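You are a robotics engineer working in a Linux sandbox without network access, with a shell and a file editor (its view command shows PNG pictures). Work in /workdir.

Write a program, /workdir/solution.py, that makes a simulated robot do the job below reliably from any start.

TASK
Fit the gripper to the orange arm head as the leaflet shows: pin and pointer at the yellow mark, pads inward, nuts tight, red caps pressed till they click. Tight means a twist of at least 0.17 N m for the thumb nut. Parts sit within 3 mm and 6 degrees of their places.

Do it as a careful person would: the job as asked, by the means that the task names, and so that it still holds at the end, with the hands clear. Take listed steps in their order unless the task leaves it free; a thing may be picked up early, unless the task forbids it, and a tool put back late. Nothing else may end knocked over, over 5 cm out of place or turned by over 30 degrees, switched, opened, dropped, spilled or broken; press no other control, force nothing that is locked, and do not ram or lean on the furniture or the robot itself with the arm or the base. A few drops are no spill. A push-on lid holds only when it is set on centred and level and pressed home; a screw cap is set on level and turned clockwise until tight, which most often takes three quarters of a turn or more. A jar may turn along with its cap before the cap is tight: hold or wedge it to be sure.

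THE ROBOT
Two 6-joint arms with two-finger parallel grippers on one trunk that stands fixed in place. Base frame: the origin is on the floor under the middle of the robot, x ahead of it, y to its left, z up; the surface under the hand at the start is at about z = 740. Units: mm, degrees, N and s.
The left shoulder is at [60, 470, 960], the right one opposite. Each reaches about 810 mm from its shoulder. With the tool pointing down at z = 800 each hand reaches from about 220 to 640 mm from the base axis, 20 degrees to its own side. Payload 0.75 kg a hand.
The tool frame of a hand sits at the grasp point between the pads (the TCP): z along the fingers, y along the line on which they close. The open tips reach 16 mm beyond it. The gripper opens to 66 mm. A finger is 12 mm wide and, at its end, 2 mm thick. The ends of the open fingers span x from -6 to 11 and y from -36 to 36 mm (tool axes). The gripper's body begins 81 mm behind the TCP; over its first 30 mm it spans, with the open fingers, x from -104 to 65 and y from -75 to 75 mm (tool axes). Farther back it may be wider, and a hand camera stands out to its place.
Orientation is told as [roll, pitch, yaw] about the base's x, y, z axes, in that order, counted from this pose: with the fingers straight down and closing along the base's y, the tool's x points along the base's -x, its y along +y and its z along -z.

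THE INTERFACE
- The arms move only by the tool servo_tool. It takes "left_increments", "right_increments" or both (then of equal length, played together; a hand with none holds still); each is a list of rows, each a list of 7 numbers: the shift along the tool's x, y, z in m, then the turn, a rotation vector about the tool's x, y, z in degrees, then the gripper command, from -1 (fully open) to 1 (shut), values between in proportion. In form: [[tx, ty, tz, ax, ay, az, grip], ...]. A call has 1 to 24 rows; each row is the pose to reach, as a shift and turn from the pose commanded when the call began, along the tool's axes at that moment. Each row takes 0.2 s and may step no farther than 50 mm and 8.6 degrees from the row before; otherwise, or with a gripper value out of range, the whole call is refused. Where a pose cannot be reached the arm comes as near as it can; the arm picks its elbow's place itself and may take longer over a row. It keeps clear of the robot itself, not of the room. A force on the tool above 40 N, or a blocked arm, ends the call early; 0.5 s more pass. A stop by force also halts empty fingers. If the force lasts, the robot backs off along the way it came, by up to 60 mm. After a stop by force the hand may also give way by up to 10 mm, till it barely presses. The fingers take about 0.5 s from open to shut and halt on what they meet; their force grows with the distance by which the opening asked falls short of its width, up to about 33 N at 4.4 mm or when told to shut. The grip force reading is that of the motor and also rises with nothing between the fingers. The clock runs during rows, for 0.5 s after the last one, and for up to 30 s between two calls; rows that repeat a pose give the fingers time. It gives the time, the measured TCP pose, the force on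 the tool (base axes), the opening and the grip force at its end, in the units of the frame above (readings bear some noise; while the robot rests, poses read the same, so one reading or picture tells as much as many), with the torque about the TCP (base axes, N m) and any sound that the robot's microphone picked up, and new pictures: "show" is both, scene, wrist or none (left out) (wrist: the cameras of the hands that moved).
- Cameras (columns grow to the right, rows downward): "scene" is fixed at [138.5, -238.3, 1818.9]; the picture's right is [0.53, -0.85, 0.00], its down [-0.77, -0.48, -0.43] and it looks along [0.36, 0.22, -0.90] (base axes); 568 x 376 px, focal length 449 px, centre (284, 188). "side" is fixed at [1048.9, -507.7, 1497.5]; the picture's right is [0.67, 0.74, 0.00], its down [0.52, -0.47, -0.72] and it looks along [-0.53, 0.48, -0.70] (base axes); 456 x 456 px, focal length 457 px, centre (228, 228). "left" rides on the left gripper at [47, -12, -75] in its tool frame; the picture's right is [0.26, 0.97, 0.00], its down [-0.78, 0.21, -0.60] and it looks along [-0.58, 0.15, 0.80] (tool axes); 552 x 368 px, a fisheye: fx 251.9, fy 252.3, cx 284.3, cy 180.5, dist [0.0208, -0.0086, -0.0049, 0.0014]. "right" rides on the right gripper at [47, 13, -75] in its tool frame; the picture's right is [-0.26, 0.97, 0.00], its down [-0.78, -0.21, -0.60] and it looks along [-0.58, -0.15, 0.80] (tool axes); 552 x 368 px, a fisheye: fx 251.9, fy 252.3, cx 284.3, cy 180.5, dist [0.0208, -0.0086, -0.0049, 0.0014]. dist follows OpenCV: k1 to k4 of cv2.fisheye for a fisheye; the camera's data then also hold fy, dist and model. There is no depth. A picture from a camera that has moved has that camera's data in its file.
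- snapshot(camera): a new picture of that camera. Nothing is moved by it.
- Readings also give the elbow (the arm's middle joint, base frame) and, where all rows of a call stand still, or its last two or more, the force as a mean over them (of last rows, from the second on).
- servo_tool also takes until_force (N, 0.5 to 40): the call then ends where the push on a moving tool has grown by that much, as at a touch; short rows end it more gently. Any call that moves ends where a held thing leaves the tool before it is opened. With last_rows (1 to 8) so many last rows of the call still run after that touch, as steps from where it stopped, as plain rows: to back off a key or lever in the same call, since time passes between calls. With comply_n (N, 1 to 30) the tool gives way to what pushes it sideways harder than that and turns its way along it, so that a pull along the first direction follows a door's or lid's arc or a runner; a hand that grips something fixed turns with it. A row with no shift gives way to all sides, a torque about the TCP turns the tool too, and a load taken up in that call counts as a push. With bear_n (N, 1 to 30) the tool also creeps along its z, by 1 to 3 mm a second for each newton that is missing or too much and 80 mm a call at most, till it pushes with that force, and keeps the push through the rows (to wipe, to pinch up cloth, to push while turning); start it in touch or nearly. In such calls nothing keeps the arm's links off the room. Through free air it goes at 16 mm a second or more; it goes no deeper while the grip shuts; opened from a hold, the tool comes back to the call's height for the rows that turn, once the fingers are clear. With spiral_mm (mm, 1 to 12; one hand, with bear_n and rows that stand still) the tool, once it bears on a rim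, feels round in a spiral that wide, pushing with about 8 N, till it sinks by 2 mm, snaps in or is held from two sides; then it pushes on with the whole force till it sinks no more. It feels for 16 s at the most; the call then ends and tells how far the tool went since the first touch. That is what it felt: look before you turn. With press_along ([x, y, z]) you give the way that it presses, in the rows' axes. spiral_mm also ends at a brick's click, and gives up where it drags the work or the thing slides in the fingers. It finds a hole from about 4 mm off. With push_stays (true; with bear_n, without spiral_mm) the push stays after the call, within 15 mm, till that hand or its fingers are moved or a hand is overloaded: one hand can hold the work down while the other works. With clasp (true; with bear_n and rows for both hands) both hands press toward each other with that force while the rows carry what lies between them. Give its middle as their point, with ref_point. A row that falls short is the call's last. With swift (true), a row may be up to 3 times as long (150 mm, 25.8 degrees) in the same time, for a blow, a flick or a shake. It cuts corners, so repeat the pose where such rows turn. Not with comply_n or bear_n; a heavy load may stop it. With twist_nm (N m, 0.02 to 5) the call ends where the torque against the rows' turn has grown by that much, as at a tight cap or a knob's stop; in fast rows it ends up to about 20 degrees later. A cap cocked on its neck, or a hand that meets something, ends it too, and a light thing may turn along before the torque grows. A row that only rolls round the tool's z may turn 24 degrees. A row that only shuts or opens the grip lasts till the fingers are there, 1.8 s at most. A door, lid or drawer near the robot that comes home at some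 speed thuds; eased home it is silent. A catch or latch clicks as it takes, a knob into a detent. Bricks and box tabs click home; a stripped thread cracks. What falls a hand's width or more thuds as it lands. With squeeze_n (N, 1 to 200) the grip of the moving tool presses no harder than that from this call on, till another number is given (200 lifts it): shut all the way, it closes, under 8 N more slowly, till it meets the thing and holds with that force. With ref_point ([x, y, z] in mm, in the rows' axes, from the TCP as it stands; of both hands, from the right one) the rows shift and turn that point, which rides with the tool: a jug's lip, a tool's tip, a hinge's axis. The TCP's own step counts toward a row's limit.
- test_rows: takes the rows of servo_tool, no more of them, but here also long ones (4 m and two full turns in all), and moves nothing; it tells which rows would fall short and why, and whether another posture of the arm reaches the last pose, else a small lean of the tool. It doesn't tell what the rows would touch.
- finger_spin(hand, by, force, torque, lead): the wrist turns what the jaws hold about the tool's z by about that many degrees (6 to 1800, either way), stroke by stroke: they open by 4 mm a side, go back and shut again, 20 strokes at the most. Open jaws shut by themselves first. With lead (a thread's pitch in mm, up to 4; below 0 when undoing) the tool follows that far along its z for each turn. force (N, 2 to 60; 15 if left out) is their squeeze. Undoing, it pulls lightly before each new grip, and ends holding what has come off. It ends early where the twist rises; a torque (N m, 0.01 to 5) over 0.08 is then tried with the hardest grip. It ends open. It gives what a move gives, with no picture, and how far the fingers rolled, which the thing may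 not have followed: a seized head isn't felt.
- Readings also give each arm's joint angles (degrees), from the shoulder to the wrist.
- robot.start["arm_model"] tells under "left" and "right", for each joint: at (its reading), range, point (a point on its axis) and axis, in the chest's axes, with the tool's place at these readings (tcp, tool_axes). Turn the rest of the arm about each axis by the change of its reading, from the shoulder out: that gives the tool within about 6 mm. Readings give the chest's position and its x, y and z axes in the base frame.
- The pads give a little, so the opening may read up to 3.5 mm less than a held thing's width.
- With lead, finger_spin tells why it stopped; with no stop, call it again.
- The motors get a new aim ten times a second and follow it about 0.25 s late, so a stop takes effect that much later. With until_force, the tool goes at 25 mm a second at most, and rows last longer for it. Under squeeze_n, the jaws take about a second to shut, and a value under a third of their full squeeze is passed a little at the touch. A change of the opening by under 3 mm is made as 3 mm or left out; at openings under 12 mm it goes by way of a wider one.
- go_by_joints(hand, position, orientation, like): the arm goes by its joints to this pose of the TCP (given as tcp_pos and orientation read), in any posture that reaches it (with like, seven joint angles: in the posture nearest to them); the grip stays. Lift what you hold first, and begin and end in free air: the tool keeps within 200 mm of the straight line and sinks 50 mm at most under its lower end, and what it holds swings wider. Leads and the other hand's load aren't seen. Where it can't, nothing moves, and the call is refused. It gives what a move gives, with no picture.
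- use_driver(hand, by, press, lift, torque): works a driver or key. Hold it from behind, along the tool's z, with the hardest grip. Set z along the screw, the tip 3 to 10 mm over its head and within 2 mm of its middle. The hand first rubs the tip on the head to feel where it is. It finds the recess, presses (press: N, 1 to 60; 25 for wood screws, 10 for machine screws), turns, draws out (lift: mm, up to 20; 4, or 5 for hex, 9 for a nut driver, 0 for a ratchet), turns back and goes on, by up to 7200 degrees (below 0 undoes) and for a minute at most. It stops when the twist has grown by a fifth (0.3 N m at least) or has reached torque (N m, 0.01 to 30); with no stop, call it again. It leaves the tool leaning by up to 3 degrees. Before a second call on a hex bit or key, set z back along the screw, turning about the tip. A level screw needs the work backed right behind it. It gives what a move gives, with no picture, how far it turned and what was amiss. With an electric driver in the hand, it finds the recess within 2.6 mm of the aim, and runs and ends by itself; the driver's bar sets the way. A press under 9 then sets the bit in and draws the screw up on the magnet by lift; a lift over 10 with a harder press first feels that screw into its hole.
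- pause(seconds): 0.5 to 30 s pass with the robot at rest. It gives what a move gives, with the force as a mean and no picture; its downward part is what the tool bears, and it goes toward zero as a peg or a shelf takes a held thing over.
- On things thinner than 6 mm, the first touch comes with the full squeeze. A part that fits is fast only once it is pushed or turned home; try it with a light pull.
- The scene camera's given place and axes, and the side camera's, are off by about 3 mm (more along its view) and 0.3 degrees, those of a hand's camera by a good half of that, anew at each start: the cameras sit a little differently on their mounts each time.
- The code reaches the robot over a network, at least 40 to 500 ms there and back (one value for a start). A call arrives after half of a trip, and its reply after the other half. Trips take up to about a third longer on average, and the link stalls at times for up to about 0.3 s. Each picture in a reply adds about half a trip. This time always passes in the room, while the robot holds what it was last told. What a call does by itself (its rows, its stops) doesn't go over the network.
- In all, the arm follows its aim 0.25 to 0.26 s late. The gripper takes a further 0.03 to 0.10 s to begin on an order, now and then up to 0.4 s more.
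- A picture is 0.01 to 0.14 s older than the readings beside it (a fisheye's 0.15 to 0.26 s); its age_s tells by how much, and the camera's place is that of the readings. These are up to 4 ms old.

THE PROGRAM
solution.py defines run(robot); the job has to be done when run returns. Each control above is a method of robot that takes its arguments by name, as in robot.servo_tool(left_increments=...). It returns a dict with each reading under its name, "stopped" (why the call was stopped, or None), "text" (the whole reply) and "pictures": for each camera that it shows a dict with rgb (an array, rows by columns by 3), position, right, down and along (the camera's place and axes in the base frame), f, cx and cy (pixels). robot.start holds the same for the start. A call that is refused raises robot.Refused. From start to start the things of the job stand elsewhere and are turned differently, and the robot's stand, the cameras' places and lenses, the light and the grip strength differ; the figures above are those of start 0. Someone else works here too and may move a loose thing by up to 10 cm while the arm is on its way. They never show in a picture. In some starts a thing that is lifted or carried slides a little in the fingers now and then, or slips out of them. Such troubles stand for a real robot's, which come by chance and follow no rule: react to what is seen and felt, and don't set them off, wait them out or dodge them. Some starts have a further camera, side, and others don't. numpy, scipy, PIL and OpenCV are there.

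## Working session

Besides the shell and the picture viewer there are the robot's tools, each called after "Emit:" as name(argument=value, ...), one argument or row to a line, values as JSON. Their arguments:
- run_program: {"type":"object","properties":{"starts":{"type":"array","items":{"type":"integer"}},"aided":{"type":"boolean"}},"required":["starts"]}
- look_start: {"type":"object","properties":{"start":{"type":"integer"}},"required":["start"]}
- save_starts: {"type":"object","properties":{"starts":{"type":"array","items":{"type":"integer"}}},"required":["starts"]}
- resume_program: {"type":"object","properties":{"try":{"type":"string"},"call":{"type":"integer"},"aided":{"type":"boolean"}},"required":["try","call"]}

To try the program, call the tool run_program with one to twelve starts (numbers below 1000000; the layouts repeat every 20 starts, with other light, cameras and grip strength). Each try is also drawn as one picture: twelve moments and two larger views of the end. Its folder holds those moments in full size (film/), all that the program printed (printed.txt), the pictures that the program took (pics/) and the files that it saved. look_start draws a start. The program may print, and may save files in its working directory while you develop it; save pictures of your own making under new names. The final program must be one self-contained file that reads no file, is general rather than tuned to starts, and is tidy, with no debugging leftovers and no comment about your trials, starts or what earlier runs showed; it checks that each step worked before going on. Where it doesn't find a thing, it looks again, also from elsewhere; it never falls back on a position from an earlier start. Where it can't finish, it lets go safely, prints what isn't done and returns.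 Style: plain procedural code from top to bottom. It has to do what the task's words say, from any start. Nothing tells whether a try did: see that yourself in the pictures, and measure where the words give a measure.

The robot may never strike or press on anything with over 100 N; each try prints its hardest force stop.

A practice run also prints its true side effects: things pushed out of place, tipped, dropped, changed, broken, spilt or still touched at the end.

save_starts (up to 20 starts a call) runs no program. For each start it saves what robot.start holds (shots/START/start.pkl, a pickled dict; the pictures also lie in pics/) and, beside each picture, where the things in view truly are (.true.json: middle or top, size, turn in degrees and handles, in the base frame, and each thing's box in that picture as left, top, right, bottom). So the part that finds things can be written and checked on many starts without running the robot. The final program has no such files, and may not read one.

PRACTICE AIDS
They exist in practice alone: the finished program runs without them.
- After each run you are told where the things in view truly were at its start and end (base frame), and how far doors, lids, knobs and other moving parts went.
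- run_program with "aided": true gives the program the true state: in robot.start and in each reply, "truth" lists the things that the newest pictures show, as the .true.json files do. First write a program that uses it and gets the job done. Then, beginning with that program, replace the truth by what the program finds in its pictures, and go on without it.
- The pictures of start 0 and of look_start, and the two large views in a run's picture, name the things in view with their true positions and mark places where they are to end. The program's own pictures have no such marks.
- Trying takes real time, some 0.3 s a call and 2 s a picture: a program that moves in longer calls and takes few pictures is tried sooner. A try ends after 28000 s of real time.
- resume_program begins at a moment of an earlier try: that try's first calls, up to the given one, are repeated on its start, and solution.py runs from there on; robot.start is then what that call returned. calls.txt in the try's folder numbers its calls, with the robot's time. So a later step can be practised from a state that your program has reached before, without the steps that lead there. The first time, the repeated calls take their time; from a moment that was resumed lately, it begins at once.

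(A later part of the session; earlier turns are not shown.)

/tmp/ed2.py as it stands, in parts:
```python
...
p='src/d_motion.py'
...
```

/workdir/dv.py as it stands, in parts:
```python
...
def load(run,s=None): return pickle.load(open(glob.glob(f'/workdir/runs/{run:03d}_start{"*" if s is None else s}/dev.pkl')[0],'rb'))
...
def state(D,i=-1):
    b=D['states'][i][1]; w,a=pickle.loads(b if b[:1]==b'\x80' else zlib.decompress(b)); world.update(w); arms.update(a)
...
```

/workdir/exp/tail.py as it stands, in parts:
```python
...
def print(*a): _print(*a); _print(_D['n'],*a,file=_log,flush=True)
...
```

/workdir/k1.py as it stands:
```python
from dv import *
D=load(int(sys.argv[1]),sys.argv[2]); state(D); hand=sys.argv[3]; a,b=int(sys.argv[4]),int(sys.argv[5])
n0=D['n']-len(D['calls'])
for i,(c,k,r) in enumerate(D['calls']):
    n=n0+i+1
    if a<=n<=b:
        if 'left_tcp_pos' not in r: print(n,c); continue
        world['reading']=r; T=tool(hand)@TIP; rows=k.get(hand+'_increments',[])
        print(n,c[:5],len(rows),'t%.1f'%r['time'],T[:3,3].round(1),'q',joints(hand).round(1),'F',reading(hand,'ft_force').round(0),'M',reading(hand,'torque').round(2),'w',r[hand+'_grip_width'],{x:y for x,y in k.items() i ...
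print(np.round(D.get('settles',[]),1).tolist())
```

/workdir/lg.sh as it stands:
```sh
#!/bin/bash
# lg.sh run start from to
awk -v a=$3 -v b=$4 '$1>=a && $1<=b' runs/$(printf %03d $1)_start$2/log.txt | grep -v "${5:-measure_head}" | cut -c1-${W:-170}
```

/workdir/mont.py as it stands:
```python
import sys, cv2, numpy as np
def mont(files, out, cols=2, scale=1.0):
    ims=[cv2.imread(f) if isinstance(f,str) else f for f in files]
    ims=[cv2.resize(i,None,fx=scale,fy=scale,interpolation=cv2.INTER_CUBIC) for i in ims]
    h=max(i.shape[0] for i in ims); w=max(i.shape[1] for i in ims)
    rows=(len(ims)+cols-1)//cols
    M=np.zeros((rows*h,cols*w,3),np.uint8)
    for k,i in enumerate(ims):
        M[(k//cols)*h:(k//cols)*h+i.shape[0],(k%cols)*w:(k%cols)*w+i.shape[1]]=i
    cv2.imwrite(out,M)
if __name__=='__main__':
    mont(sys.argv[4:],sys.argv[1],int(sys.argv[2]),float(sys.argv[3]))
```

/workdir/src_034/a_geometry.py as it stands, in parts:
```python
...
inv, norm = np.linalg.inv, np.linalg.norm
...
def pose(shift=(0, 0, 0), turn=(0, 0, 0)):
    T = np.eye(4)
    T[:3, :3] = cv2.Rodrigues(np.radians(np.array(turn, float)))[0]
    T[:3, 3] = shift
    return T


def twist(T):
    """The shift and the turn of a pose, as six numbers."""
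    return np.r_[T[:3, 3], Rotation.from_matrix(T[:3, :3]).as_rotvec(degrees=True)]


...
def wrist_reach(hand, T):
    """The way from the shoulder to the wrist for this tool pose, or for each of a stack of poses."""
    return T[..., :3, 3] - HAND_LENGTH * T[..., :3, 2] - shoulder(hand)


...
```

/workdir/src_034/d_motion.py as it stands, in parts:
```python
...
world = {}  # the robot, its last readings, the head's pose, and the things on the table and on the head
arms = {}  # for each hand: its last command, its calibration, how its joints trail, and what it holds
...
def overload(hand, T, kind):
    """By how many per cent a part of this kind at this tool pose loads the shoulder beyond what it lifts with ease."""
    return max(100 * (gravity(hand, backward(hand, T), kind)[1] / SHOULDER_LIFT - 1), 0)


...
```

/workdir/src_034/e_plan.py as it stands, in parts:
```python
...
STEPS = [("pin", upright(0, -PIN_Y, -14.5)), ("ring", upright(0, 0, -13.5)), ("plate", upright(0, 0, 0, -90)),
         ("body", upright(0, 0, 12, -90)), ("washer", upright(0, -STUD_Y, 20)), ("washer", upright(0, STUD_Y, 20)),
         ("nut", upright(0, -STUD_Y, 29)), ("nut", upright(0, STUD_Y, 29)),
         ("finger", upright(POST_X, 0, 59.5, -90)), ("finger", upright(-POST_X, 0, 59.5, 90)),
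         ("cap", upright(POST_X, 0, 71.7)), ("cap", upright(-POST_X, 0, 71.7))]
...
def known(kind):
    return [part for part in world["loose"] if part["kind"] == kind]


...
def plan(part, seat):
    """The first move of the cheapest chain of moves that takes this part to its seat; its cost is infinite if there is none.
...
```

View /workdir/runs/034_start232/film.png

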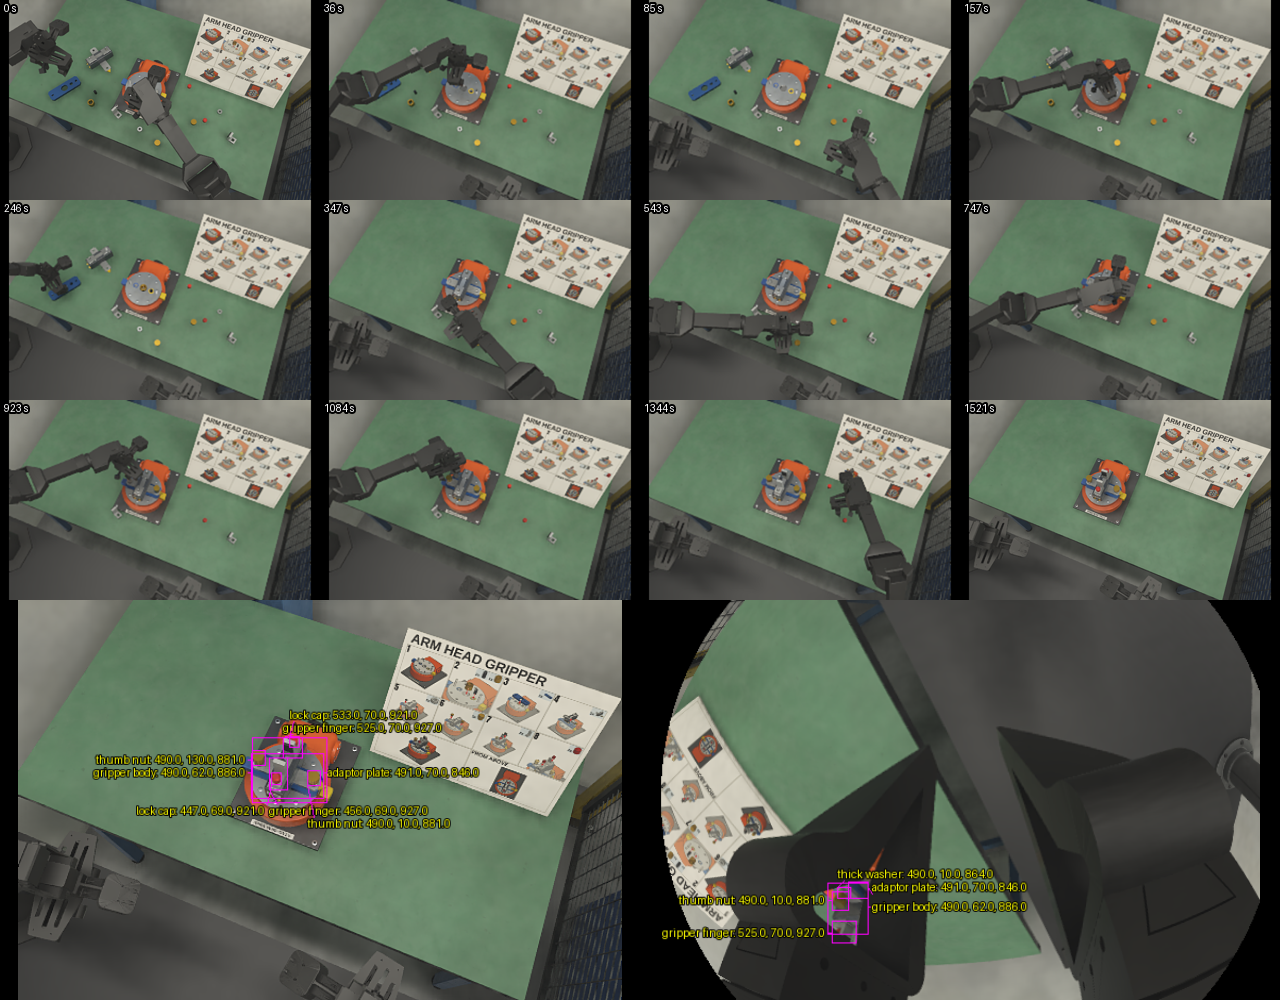

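```bash
cd /workdir && export OMP_NUM_THREADS=1; python k1.py 34 232 left 314 323; python k1.py 34 228 left 463 471; for s in 230 231 233 234; do echo == $s; grep -n -B10 -A6 -E "no hand can|cannot be fitted|did not get round" runs/034_start$s/log.txt | grep -v measure_head | cut -c1-220; done
```

```text
314 servo 6 t584.1 [482.6   8.7 921.2] q [47.5 41.3 53.9  0.  60.5  0.1] F [-5.  6. -1.] M [ 0.07  0.05 -0.06] w 34.3 {}  
315 snapshot
316 servo 7 t586.8 [481.2   9.5 887. ] q [47.6 42.5 58.1 -0.4 55.5  0.2] F [0. 0. 2.] M [0.01 0.07 0.  ] w 34.3 {}  
317 servo 8 t589.1 [483.    6.2 886.7] q [ 54.3  57.   30.6 -21.3  81.   63.9] F [-6.  9. -0.] M [ 0.    0.04 -0.04] w 34.3 {}  
318 servo 2 t590.2 [483.2  11.  885.1] q [ 54.1  56.8  31.4 -21.3  81.4  64. ] F [  8. -10.  -0.] M [0.03 0.07 0.02] w 34.3 {}  
319 servo 2 t591.4 [484.    5.3 905.4] q [ 54.4  56.1  29.1 -21.5  82.3  64.2] F [-5.  7. -2.] M [-0.02 -0.07  0.04] w 34.3 {}  
320 servo 3 t592.9 [484.4   4.8 902. ] q [ 54.4  56.1  29.7 -21.5  81.6  64.1] F [ 7. -8.  3.] M [0.08 0.07 0.07] w 0.0 {}  
321 servo 1 t594.1 [482.5   4.3 902.5] q [ 54.5  56.   30.  -21.5  81.7  64.1] F [-3.  6. -1.] M [-0.01  0.   -0.06] w 33.9 {}  
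322 servo 7 t596.2 [476.2  11.8 926.5] q [ 54.6  54.8  27.4 -21.2  86.6  62. ] F [ 1. -1. -3.] M [-0.02 -0.07  0.05] w 33.9 {}  
323 snapshot
[[1.0, 1.9], [1.0, 0.9], [2.0, 0.6], [3.0, 2.8], [2.0, 2.4], [1.0, 0.8], [1.0, 1.0], [3.0, 1.0], [3.0, 0.5], [0.0, 1.1], [1.0, 0.3], [2.0, 0.8], [0.0, 1.0], [1.0, 0.6], [0.0, 0.4], [0.0, 0.9], [1.0, 1.0], [1.0, 0.9], [2.0, 1.2], [0.0, 1.1], [1.0, 1.6], [2.0, 0.7], [1.0, 0.8], [2.0, 1.0], [0.0, 1.3], [1.0, 1.3], [3.0, 1.7], [2.0, 0.7], [2.0, 1.6], [2.0, 1.0], [3.0, 2.1], [2.0, 0.3], [1.0, 1.4], [2.0, 0.5], [0.0, 0.9], [1.0, 1.3], [2.0, 1.5], [1.0, 0.6], [1.0, 1.0], [1.0, 0.2], [1.0, 1.2], [0.0, 1.3], [2.0, 6.5], [0.0, 1.0], [0.0, 1.0], [0.0, 1.1], [0.0, 0.5], [0.0, 0.9], [0.0, 0.6], [0.0, 0.4], [0.0, 1.1], [2.0, 5.3], [2.0, 4.3], [0.0, 0.5], [0.0, 0.5], [0.0, 0.9], [2.0, 2.2], [0.0, 1.4], [0.0, 1.5], [0.0, 0.4], [0.0, 0.4], [0.0, 0.8], [0.0, 1.4], [1.0, 0.4], [2.0, 0.5], [1.0, 1.1], [2.0, 1.3], [0.0, 1.7], [2.0, 0.8], [2.0, 0.8], [1.0, 1.7], [1.0, 0.8], [0.0, 0.8], [0.0, 1.4], [0.0, 0.7], [0.0, 1.4], [0.0, 0.6], [0.0, 0.3], [0.0, 0.8], [0.0, 1.3], [0.0, 0.6], [0.0, 0.9], [0.0, 1.4], [0.0, 0.9], [0.0, 0.4], [0.0, 0.7], [1.0, 1.3], [2.0, 0.4], [0.0, 0.4], [1.0, 0.2], [0.0, 1.3], [2.0, 0.4], [2.0, 1.1], [1.0, 0.4], [2.0, 0.6], [0.0, 1.7], [2.0, 0.7], [3.0, 0.7], [3.0, 2.3], [2.0, 1.6], [1.0, 1.6], [1.0, 0.7], [3.0, 1.2], [1.0, 0.4], [2.0, 2.6], [0.0, 0.5], [2.0, 0.6], [0.0, 0.7], [1.0, 1.0], [2.0, 0.3], [1.0, 1.2], [1.0, 0.5], [2.0, 0.5], [2.0, 1.3], [2.0, 1.6]]
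463 snapshot
464 servo 7 t910.5 [488.   81.6 885.9] q [42.2 57.1 27.4 -0.  95.4  0.1] F [ 2. -1.  1.] M [ 0.01  0.07 -0.06] w 34.4 {}  
465 servo 13 t913.8 [488.6  82.5 888.1] q [41.7 54.2 32.7 -0.2 93.  87.4] F [10. -9.  0.] M [ 0.08  0.   -0.05] w 34.4 {}  
466 servo 2 t915.0 [484.1  82.3 881. ] q [42.  53.9 34.7 -0.2 92.2 87.8] F [ 2. -2. -1.] M [-0.01 -0.09 -0.05] w 34.4 {}  
467 servo 2 t916.2 [489.9  80.5 899.6] q [41.7 53.  32.7 -0.1 92.7 87.8] F [-1.  1. -3.] M [-0.03 -0.09  0.  ] w 34.4 {}  
468 servo 3 t917.9 [489.9  81.5 908.2] q [41.6 52.4 32.3  0.  93.4 87.7] F [-8.  7. -1.] M [-0.06 -0.03 -0.02] w 0.0 {} stopped in row 3 (left hand): the held t 
469 servo 1 t919.0 [489.8  81.6 908.3] q [41.6 52.4 32.2  0.  93.5 87.7] F [-6.  6. -2.] M [-0.05 -0.04  0.  ] w 34.0 {}  
470 servo 7 t921.1 [486.3  84.3 964.6] q [41.6 50.2 25.7 -0.  99.9 87.6] F [ 9. -8.  2.] M [0.02 0.02 0.05] w 34.0 {}  
471 snapshot
[[0.0, 0.7], [3.0, 2.0], [0.0, 1.0], [2.0, 1.8], [1.0, 0.5], [1.0, 1.2], [0.0, 1.4], [0.0, 1.0], [3.0, 1.1], [0.0, 1.0], [2.0, 1.3], [0.0, 1.0], [0.0, 1.8], [1.0, 0.4], [2.0, 0.7], [1.0, 1.1], [2.0, 4.9], [0.0, 0.8], [2.0, 0.7], [2.0, 1.0], [2.0, 1.1], [0.0, 1.2], [1.0, 1.4], [1.0, 0.2], [0.0, 0.3], [2.0, 1.6], [0.0, 1.3], [2.0, 1.3], [1.0, 0.9], [1.0, 0.8], [3.0, 2.1], [0.0, 1.6], [0.0, 1.0], [1.0, 0.9], [0.0, 0.4], [1.0, 1.5], [1.0, 1.4], [1.0, 1.4], [2.0, 2.4], [0.0, 1.2], [0.0, 1.4], [0.0, 0.8], [0.0, 1.1], [0.0, 0.8], [0.0, 0.3], [0.0, 0.8], [0.0, 1.5], [1.0, 1.1], [0.0, 1.4], [0.0, 1.2], [0.0, 0.7], [0.0, 0.9], [2.0, 2.5], [0.0, 0.4], [0.0, 1.6], [3.0, 1.2], [3.0, 0.5], [0.0, 1.5], [2.0, 0.3], [0.0, 0.6], [1.0, 1.1], [2.0, 1.2], [2.0, 0.4], [1.0, 1.0], [1.0, 1.3], [0.0, 1.4], [2.0, 4.9], [1.0, 1.3], [0.0, 1.4], [2.0, 2.1], [0.0, 1.0], [0.0, 0.8], [0.0, 0.1],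 [0.0, 0.5], [2.0, 2.8], [0.0, 1.4], [0.0, 0.7], [0.0, 0.7], [0.0, 1.5], [0.0, 1.3], [1.0, 1.4], [0.0, 1.2], [1.0, 0.5], [0.0, 0.5], [1.0, 1.7], [0.0, 1.2], [0.0, 1.5], [1.0, 1.0], [0.0, 1.0], [2.0, 1.0], [0.0, 1.2], [0.0, 1.0], [1.0, 0.4], [0.0, 0.2], [1.0, 0.3], [0.0, 1.1], [1.0, 0.2], [0.0, 0.8], [1.0, 0.4], [0.0, 0.7], [3.0, 1.6], [1.0, 0.5], [1.0, 0.2], [0.0, 1.1], [2.0, 1.0], [1.0, 1.0]]
== 230
72- 156 enter True 
73- 157 lower 21.7 (2,) -> 19.2 xy[-0.7 -0.8]
74- 158 lower 10.2 (np.int64(2),) -> 8.0 xy[-0.5 -1. ]
75- 159 lower -1.0 (np.int64(2),) -> 0.2 xy[ 0.3 -0.2]
76- 160 lower 0.2 (0,) -> 0.2 xy[ 0.2 -0.4]
78- 163 locate v36 0.66 [ 0.2 -0.1  0. ] e [0.88 0.88 0.4  0.35] c [0.41 0.41 0.4  0.41] 
80- 166 locate v37 0.93 [ 0.  -0.  -0.2] e [0.93 0.94 0.93 0.33] c [0.68 0.68 0.68 0.6 ] 
81- 169 note_parts v38 bo0.76(698,215)
82:169 Trying again: no hand can take and fit the body
83- 178 note_parts v39 
84- 178 note_parts v40 bo0.53(695,212)
85- 178 note_parts v41 bo0.55(697,213)
86- 181 note_parts v42 bo0.76(698,215)
87- 181 choose ==== body <698.2 215.5 738.6 y166.7 t0.0> left lean-30 cost17.5 RELAY<420.0 338.0 740.0 y0.0 t0.0> t344
88- 186 part v43 0.76 [-0.6 -0.3 -0.4  0.   0.   0. ] 
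== 231
337- 694 lower 12.5 () -> 12.8 xy[0.3 1. ]
338- 695 lower 12.3 () -> 10.5 xy[-0.3 -0.4]
339- 696 lower 7.5 (2.5,) -> 7.4 xy[ 0.8 -0. ]
340- 697 lower 5.9 (4,) -> 1.1 xy[ 0.5 -0.2]
341- 697 enter True 
342- 698 lower 1.1 (0,) -> 4.8 xy[0.6 0.3]
343- 699 lower 11.7 (0,) -> 12.0 xy[ 0.7 -0.7]
344- 701 load v102 f1.00 (tight 0.54 wide 0.92) [ 0.2 -0.  -0.2 -0.1 -7.7  0.1] w16.7 t7.8 
346:701 Trying again: the cap cannot be fitted as it is held
347- 703 load v103 f1.00 (tight 0.88 wide 0.89) [ 0.4  0.2 -0.7 -0.   0.   0. ] w16.7 t0.2 
348- 705 lower 6.0 () -> 6.1 xy[-0.3  1.3]
349- 706 lower -2.0 (1.5,) -> 0.0 xy[0.5 0.1]
351- 709 locate v104 0.65 [0.3 0.7 0. ] e [0.65] c [0.98] 
352- 709 choose ==== cap <443.6 73.6 840.0 y39.7 t0.0> left lean24 cost6.2  t1324
== 233
121- 272 lower 19.4 () -> 17.0 xy[-1.6  0.6]
122- 273 lower 15.0 (2.5,) -> 11.7 xy[-0.6 -0.6]
123- 273 enter True 
124- 274 lower 2.7 (2,) -> -0.3 xy[-0.3 -0.3]
125- 275 lower -0.3 (0,) -> -0.3 xy[-0.  -0.4]
127- 278 locate v59 0.73 [-0.   0.   0.2] e [0.73 0.52 0.46 0.42] c [0.94 0.94 0.86 0.66] 
128- 281 note_parts v60 wa0.87(713,-224) ca0.83(687,-285)
129- 281 choose ==== washer <713.1 -224.8 740.0 y0.0 t0.0> right lean-36 cost11.4 RELAY<345.0 -115.0 740.0 y95.0 t0.0> t547
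130- 286 part v61 0.88 [ 0.1 -0.5 -0.3  0.  -0.   0. ] 
131:293 Trying again: the fingers did not get round the washer
132- 297 note_parts v62 wa0.86(713,-224) ca0.81(687,-284)
133- 297 choose ==== washer <713.2 -224.8 740.0 y-0.0 t0.0> right lean36 cost11.4 RELAY<345.0 -115.0 740.0 y160.0 t0.0> t578
134- 300 part v63 0.85 [ 0.6 -0.1  0.1 -0.  -0.  -0. ] 
135- 309 load v64 f1.00 (tight 0.80 wide 0.86) [-0.7  0.8 -0.5  0.  -0.1 -0. ] w20.8 t0.2 
136- 312 load v65 f1.00 (tight 0.67 wide 0.75) [ 0.1  0.3 -0.1 -0.  -0.   0. ] w20.8 t0.5 
137- 314 lower 6.0 () -> 5.9 xy[-0.5 -0.5]
== 234
72- 165 lower 23.0 (2.5,) -> 19.5 xy[-0.3  0.3]
73- 165 enter True 
74- 166 lower 10.5 (2,) -> 8.2 xy[0.2 0.5]
75- 167 lower -0.8 (np.int64(2),) -> 0.6 xy[-0.   1.3]
76- 168 lower 0.6 (0,) -> 0.7 xy[0.1 1. ]
78- 171 locate v39 0.88 [-0.1 -0.1 -0.2] e [0.88 0.87 0.87 0.38] c [0.95 0.95 0.95 0.88] 
79- 176 note_parts v40 wa0.88(624,-109) ca0.83(572,-80) ca0.73(547,-120)
80- 176 choose ==== washer <624.9 -109.2 739.9 y0.0 t0.0> right lean30 cost5.1  t327
81- 179 part v41 0.83 [ 0.9 -0.2 -0.1  0.  -0.  -0. ] 
82:185 Trying again: the fingers did not get round the washer
83- 188 note_parts v42 wa0.86(625,-108) ca0.83(572,-79) ca0.75(547,-120)
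84- 188 choose ==== washer <625.2 -108.9 739.9 y0.0 t0.0> right lean30 cost7.1  t344
85- 193 part v43 0.81 [-1.4 -0.6 -0.2 -0.   0.   0. ] 
86- 204 load v44 f1.00 (tight 0.77 wide 0.86) [-1.8  0.8 -0.8 -0.  -0.  -0. ] w20.3 t0.3 
87- 207 load v45 f1.00 (tight 0.77 wide 0.84) [-0.   0.1 -0.1 -0.  -0.   0. ] w20.3 t0.3 
```

```bash
cd /workdir && export OMP_NUM_THREADS=1; sed -n 12,60p dv.py; cat p3.py; cat exp/tail.py | head -120
```

```text
    eye=carried(inv(T),v['pose'][:3,3]); P,_=edge_points(model,eye,sp*norm(eye)/v['lens']['f']); R=P-eye
    ok=(cast(model,eye,R)[0]>1-.5/norm(R,axis=1))&shown(v,carried(T,P),others); uv=pixels_of(v,carried(T,P[ok]))
    if im is not None:
        for u in (uv-o+.5)*s-.5: cv2.circle(im,tuple((u*16).astype(int)),14 if s<2 else 18,col,-1,cv2.LINE_AA,4)
    return uv
def overlay(v,items,size=440,pad=20,txt=''):
    uv=np.concatenate([draw(v,*it) for it in items]); H,W=v['smooth'].shape[:2]
    if len(uv)==0 or pad>300: lo,hi=np.zeros(2,int),np.array([W,H])
    else: lo=np.maximum(uv.min(0)-pad,0).astype(int); hi=np.minimum(uv.max(0)+pad,(W,H)).astype(int)
    s=size/(hi-lo).max(); im=cv2.resize(np.clip(v['lens']['rgb'][lo[1]:hi[1],lo[0]:hi[0]]*(np.array([117,150,122])/v['green']),0,255).astype(np.uint8)[...,::-1],None,fx=s,fy=s,interpolation=cv2.INTER_CUBIC)
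    for it,c in zip(items,[(255,0,255),(255,255,0),(0,255,255)]*9): draw(v,*it[:2],it[2] if len(it)>2 else (),im,s,c,lo)
    if v['jaws']: im=im[::-1,::-1].copy()
    cv2.putText(im,txt,(3,14),0,.5,(0,0,0),3); cv2.putText(im,txt,(3,14),0,.5,(255,255,255),1); return im
def state(D,i=-1):
    b=D['states'][i][1]; w,a=pickle.loads(b if b[:1]==b'\x80' else zlib.decompress(b)); world.update(w); arms.update(a)
def vstate(D,i):
    w,a=pickle.loads(D['views'][i]['state']); world.update(w); arms.update(a); return getview(D,i)
from dv import *
import json, multiprocessing as mp
def setup(s):
    st=pickle.load(open(f'shots/{s}/start.pkl','rb')); ts={}
    for f in glob.glob(f'shots/{s}/pics/*.true.json'):
        j=json.load(open(f)); j=j if isinstance(j,list) else j.get('things',j)
        for t in j: ts[(t['name'],tuple(t['centre']))]=t
    parts=[dict(zip(('kind','pose'),tpose(t)),ground='table',sure=1) for t in ts.values() if t['name'] in NAME]
    p=st['pictures']['scene']; v=make_view(p,camera_pose(p),table_colour(p['rgb'])); h=find_head(v)[1]
    world.update(head=upright(*{3:(440,70),5:(440,70),16:(440,70),7:(490,-30),11:(490,120),12:(490,70),14:(490,70),13:(540,-30),18:(540,-80)}.get(s,(490,20)),840),fitted=[],loose=parts,tried=[],detours=0)
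    world['table'],world['walls']=map_table([v],head_solids())
    D=glob.glob('runs/02[0-3]_start*'); D=[d for d in sorted(D) if int(d.split('start')[1])%20==s and glob.glob(d+'/dev.pkl') and pickle.load(open(d+'/dev.pkl','rb'))['states']]
    if D:
        w,a=pickle.loads(zlib.decompress(pickle.load(open(D[-1]+'/dev.pkl','rb'))['states'][0][1])); world['table'],world['walls']=w['table'],w['walls']
        for p in w['loose']:
            if missing(p['kind']) and not any(norm(p['pose'][:2,3]-q['pose'][:2,3])<25 for q in parts): parts.append(dict(p,ground='table'))
    return bool(D)
def wl(T): return np.degrees(np.arctan2(-T[2,0],-T[2,2]))
def simulate(kind,seat,only=None):
    out=''; world['detours']=0
    for k in range(6):
        part,m=min(((p,plan(p,seat)) for p in ([only] if only else known(kind))),key=lambda o:o[1]['cost'])
        if not np.isfinite(m['cost']): out+=' IMPOSSIBLE'; break
        out+=' %s%d/%d'%(m['hand'][0],wl(m['start']),wl(m['end']))+('(%.0f)'%m['cost'] if k==0 else '')
        if not m['ground']: break
        part.update(pose=m['end']@inv(m['grasp']['tool']),ground=m['ground']); world['detours']+=1; only=part
        if m['ground']=='grey': out+='F'
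    world['loose']=[p for p in world['loose'] if p is not part]
    return out
def job(s):
    real=setup(s); t0=time.process_time(); out=[]
    for kind,seat in STEPS:
        out.append(kind[:2]+(simulate(kind,seat) if known(kind) else ' ?')); world['fitted'].append((kind,seat))
    return '%2d%s %s %.0fs '%(s,' ' if real else '*',world['head'][:2,3],time.process_time()-t0)+' | '.join(out)
if __name__=='__main__':
    with mp.Pool(2) as p:
        for l in p.imap(job,list(map(int,sys.argv[1:])) or range(20)): print(l,flush=True)


# ======== development wrapper ========
import pickle as _pk, time as _tm, traceback as _tb, base64 as _b64, zlib as _zl
np.set_printoptions(precision=2,suppress=True,linewidth=200)
_D=dict(calls=[],fits=[],views=[],states=[],n=0,ev=[]); _T={}; _log=open('log.txt','w'); _print=print
def print(*a): _print(*a); _print(_D['n'],*a,file=_log,flush=True)
def _say(*a): _print(' %d'%_D['n'],*a,file=_log,flush=True)
_NAME={'centring ring':'ring','index pin':'pin','adaptor plate':'plate','gripper body':'body','thick washer':'washer','gripper finger':'finger','thumb nut':'nut','lock cap':'cap'}
_ask=ask
def ask(control,**k):
    r=_ask(control,**k); _D['n']+=1
    _D['calls'].append((control,k,{a:b for a,b in r.items() if a!='pictures'}))
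    if 'out of reach' in r.get('text',''): _say('  [short]',r['text'][r['text'].index('out of reach')+45:].split('\n')[0][:130])
    if r.get('stopped'): _say('  [st]',r['stopped'][:110])
    if r.get('heard'): _say('  [heard]',r['heard'])
    return r
_look=look
def look(c):
    v=_look(c); v['id']=len(_D['views']); _D['views'].append(dict({k:x for k,x in v.items() if k not in('maps','smooth')},cam=c,call=_D['n'],green=np.median(world['greens'].get(c,[np.array([117.,150,122])]),0),truth=_D['calls'][-1][2].get('truth'),state=_pack())); return v
def _pack(): return _pk.dumps(({k:v for k,v in world.items() if k not in('robot','reading','walls','table','sightings','greens')},arms))
def _state():
    w={k:v for k,v in world.items() if k not in('robot','reading')}; _D['states'].append((_D['n'],_zl.compress(_pk.dumps((w,arms)))))
def _restore(robot,blob):
    w,a=_pk.loads(_zl.decompress(_b64.b64decode(blob))); world.update(w,robot=robot,reading=robot.start,clicked=False); arms.update(a); _D['n']=_N0; _D['calls'].append(('start',{},{k:x for k,x in robot.start.items() if k!='pictures'}))
def _truth(kind=None):
    for c in _D['calls'][::-1]:
        if c[2].get('truth'): return [(_NAME[t['name']],t['centre'],t['yaw'],t['tilt'],t['foot_top_z'][0]) for t in c[2]['truth'] if t['name'] in _NAME and kind in (None,_NAME[t['name']])]
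    return []
def _tr(kind,T):
    ts=_truth(kind)
    if not ts: return ''
    t=min(ts,key=lambda t:norm(np.array(t[1])-T[:3,3])); return 'TRUE %s y%d t%d'%(' '.join('%d'%x for x in t[1]),t[2],t[3])
def _guard(f,robot):
    try: f(robot)
    except Exception: print(_tb.format_exc()[-1200:])
    _pk.dump(_D,open('dev.pkl','wb')); print('calls',_D['n'],'views',len(_D['views']),'cpu %.0f'%_tm.process_time(),'time',world['reading']['time'],'settle',np.mean(_D.get('settles',[0]),0))
def _f(x):
    if isinstance(x,np.ndarray) and x.shape==(4,4): return '<%.1f %.1f %.1f y%.1f t%.1f>'%(*x[:3,3],yaw_of(x),tilt_of(x))
    if isinstance(x,(tuple,list)): return ' '.join(map(_f,x))
    if isinstance(x,np.ndarray): return str(np.round(x,1))
    return '%.2f'%x if isinstance(x,float) else str(x)[:40]
def _trace(name,fmt):
    f=globals()[name]
    def g(*a,**k):
        r=f(*a,**k); t=fmt(r,*a)
        if t is not None: _say(name,t)
        return r
    globals()[name]=g
_fe=fit_edges
def fit_edges(*a,**k):
    r=_fe(*a,**k); _T.setdefault('f',[]).append(r[0]); return r
_trace('choose',lambda r,*a:'==== %s %s %s lean%d cost%.1f %s t%.0f'%(a[0],_f(r[0]['pose']),r[1]['hand'],r[1]['grasp']['lean'],r[1]['cost'],'RELAY'+_f(r[1]['end']@inv(r[1]['grasp']['tool'])) if r[1]['ground'] else '',world['reading']['time']))
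_ml=measure_load
def measure_load(h,v):
    a=arms[h]['load']['pose']; _T['f']=[]; r=_ml(h,v); L=arms[h]['load']; T=v['tool']@L['pose']
    _say('load v%d f%.2f (tight %.2f wide %.2f)'%(v['id'],r,_T['f'][0],max(_T['f'][1:])),_f(twist(inv(TIP)@L['pose']@inv(a)@TIP)),'w%.1f'%reading(h,'grip_width'),'t%.1f'%tilt_of(T),_tr(L['kind'],T)); return r
_trace('measure_head',lambda r,v,seat,*a:'f%.2f '%_T['f'][-1]+_f(difference(r@seat,world['head']@seat)))
_lw=lower
_trace('lower',lambda r,h,p,z,*a:'%.1f %s -> %.1f xy%s'%(z,a,r,_f((inv(p)@tool(h)@arms[h]['load']['pose'])[:2,3])))
_mc=match_colours
def match_colours(*a,**k):
    r=_mc(*a,**k); _T.setdefault('c',[]).append(r[0]); _T['c']=_T['c'][-20:]; return r
_lo=locate
def locate(v,k,near,heights=(0,)):
    r=_lo(v,k,near,heights); n=len(heights); _say('locate v%d %.2f '%(v['id'],r[0])+_f(twist(inv(near)@r[1])[:3]),'e',np.round(_T['f'][-n:][:4],2),'c',np.round(_T['c'][-n:][:4],2),_tr(k,r[2]@r[1])); return r
_trace('enter',lambda r,h,p:str(r)+' '+_tr(arms[h]['load']['kind'],p))
_trace('start_thread',lambda r,h,p:str(r))
_trace('turn',lambda r,h,p,a,*b:'%d Mz%.2f w%.1f %s'%(a,r,reading(h,'grip_width'),_tr('nut',p)))
_trace('longest_stroke',lambda r,h,p:'%s %d lean %d'%(h,8*len(r[0])-8,r[1]))
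_trace('sight_head',lambda r,h,v:'%s %s f%.2f'%(h,r,_T['f'][-1])+_f(world['head']))
_trace('tell_rest',lambda r,vs,k,*a:_f(r)+_tr(k,r[1]) if len(vs)>1 else None)
_trace('find_head',lambda r,*a:_f(r))
_trace('note_parts',lambda r,v:'v%d '%v['id']+' '.join('%s%.2f(%d,%d%s)'%(p['kind'][:2],p['sure'],*p['pose'][:2,3],'' if p['pose'][2,2]>.9 and p['ground']=='table' else ' t%d %s'%(tilt_of(p['pose']),p['ground'])) for p in world['loose'] if p.get('fresh')))
_mp=measure_part
def measure_part(v,k,T,o,g='table'):
    r=_mp(v,k,T,o,g)
    if _sys._getframe(1).f_code.co_name in('measure_loose',): _say('part v%d %.2f'%(v['id'],r[0]),_f(difference(r[1],T)),_tr(k,T))
    return r
import sys as _sys
def _txt(r): return ' | '.join(l for l in r['text'].split('\n') if not l.startswith(('left_','right_','time','chest','left joints','right joints','stopped')))[:300].replace('tool went since the first touch','')
def _q(h,i):
    w=world['reading']; world['reading']=[c[2] for c in _D['calls'] if 'left_tcp_pos' in c[2]][i]; q=read_joints(h); world['reading']=w; return q
_se=settle
def settle(h,g,*a,**k):
    n=_D['n']; r=_se(h,g,*a,**k); _D.setdefault('settles',[]).append((_D['n']-n,r)); return r
_fo=follow
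def follow(h,path,free=True,push=0.0,**k):
    r=_fo(h,path,free,push,**k)
    if _sys._getframe(1).f_code.co_name=='press_cap': _say('press',np.max(push),_f(difference(tool(h)@TIP,forward(h,path[-1])@TIP)),'F',_f(reading(h,'ft_force')),_tr('cap',tool(h)@TIP))
    return r
_li=lift
def lift(h,z):
    a=tool(h); k=arms[h]['load']['kind']; _li(h,z)
    if k=='body': _say('lift over%.1f -> %.1f'%(overload(h,a,k),overload(h,tool(h),k)),_f((tool(h)-a)[:3,3]))
_fp=fit_part
def fit_part(kind,seat): _state(); _fp(kind,seat)
_run=run
def run(robot): _guard(_run,robot)
```

```bash
cd /workdir && export OMP_NUM_THREADS=1; cat > z16.py <<'EOF'
from dv import *
D=load(34,230); state(D,3)
for vi in (39,43):
    w,a=pickle.loads(D['views'][vi]['state']); world.update(w); arms.update(a)
    print(vi,[(p['kind'],twist(p['pose']).round(1),round(p['sure'],2)) for p in world['loose'] if p['kind']=='body'],world['tried'],world['detours'])
part=known('body')[0]; T0=part['pose'].copy(); world['tried']=[]
for dx,dy,dz,yaw in [(0,0,0,0),(1,0,0,0),(2,0,0,0),(4,0,0,0),(8,0,0,0),(12,0,0,0),(0,-2,0,0),(0,2,0,0),(0,0,1.4,0),(0,0,-1,0),(0,0,0,1),(0,0,0,-1),(0,0,0,3),(0,0,0,-3)]:
    part['pose']=pose((dx,dy,dz))@T0@pose(turn=(0,0,yaw)); m=plan(part,STEPS[3][1])
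    print(dx,dy,dz,yaw,round(m['cost'],1),m.get('grasp',{}).get('lean'),m.get('grasp',{}).get('lever'), norm(wrist_reach(m['hand'],m['start'])).round(1) if 'start' in m else '', overload(m['hand'],m['start'],'body').round(1) if 'start' in m else '')
EOF
python z16.py; ./lg.sh 34 230 166 215
```

```text
39 [] [] 0
43 [('body', array([698.2, 215.5, 738.6,   0. ,  -0. , 166.7]), np.float64(0.76))] [('left', -30)] 0
 166 locate v37 0.93 [ 0.  -0.  -0.2] e [0.93 0.94 0.93 0.33] c [0.68 0.68 0.68 0.6 ] 
 169 note_parts v38 bo0.76(698,215)
169 Trying again: no hand can take and fit the body
 178 note_parts v39 
 178 note_parts v40 bo0.53(695,212)
 178 note_parts v41 bo0.55(697,213)
 181 note_parts v42 bo0.76(698,215)
 181 choose ==== body <698.2 215.5 738.6 y166.7 t0.0> left lean-30 cost17.5 RELAY<420.0 338.0 740.0 y0.0 t0.0> t344
 186 part v43 0.76 [-0.6 -0.3 -0.4  0.   0.   0. ] 
 194 lift over0.0 -> 0.0 [ 0.9 -1.  30.4]
 195 load v44 f1.00 (tight 0.65 wide 0.69) [ 0.1  1.2 -0.4  0.2 -0.6 -0.2] w31.8 t0.2 
 198 load v45 f1.00 (tight 0.64 wide 0.71) [-0.   0.2  0.8  0.2 -0.4  0.1] w31.8 t0.2 
 200 lower 6.0 () -> 5.4 xy[-0.3 -0.4]
 201 lower -2.0 (1.5,) -> -1.4 xy[ 0.3 -0.7]
 204 part v46 0.75 [ 0.5 -0.9 -1.5 -0.  -0.  -0.5] 
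 207 note_parts v47 bo0.76(420,335)
 207 choose ==== body <420.9 335.8 739.4 y-0.3 t0.0> left lean30 cost8.0  t394
 210 part v48 0.85 [-0.5  0.9 -0.8 -0.   0.  -0.1] Traceback (most recent call last):
  File "/workdir/z16.py", line 9, in <module>
    print(dx,dy,dz,yaw,round(m['cost'],1),m.get('grasp',{}).get('lean'),m.get('grasp',{}).get('lever'), norm(wrist_reach(m['hand'],m['start'])).round(1) if 'start' in m else '', overload(m['hand'],m['start'],'body').round(1) if 'start' in m else '')
                                                                                                                                                                                  ^^^^^^^^^^^^^^^^^^^^^^^^^^^^^^^^^^^^^^^^^^^
AttributeError: 'int' object has no attribute 'round'
```

```bash
cd /workdir && export OMP_NUM_THREADS=1; sed -i "s/overload(m\['hand'\],m\['start'\],'body').round(1)/round(overload(m['hand'],m['start'],'body'),1)/" z16.py; python z16.py
```

```text
39 [] [] 0
43 [('body', array([698.2, 215.5, 738.6,   0. ,  -0. , 166.7]), np.float64(0.76))] [('left', -30)] 0
0 0 0 0 17.5 -30 29.0 549.0 0
1 0 0 0 17.5 -30 29.0 549.9 0
2 0 0 0 17.5 -30 29.0 550.8 0.0
4 0 0 0 17.5 -30 29.0 552.7 0.4
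8 0 0 0 17.6 -30 29.0 556.3 1.0
12 0 0 0 17.8 -30 29.0 560.0 1.6
0 -2 0 0 17.5 -30 29.0 549.8 0
0 2 0 0 17.5 -30 29.0 548.2 0
0 0 1.4 0 17.4 -24 29.0 567.9 1.4
0 0 -1 0 inf None None  
0 0 0 1 17.5 -30 29.0 549.5 0
0 0 0 -1 17.6 -30 29.0 548.6 0
0 0 0 3 17.4 -30 29.0 550.6 0
0 0 0 -3 19.0 -36 29.0 530.4 0
```

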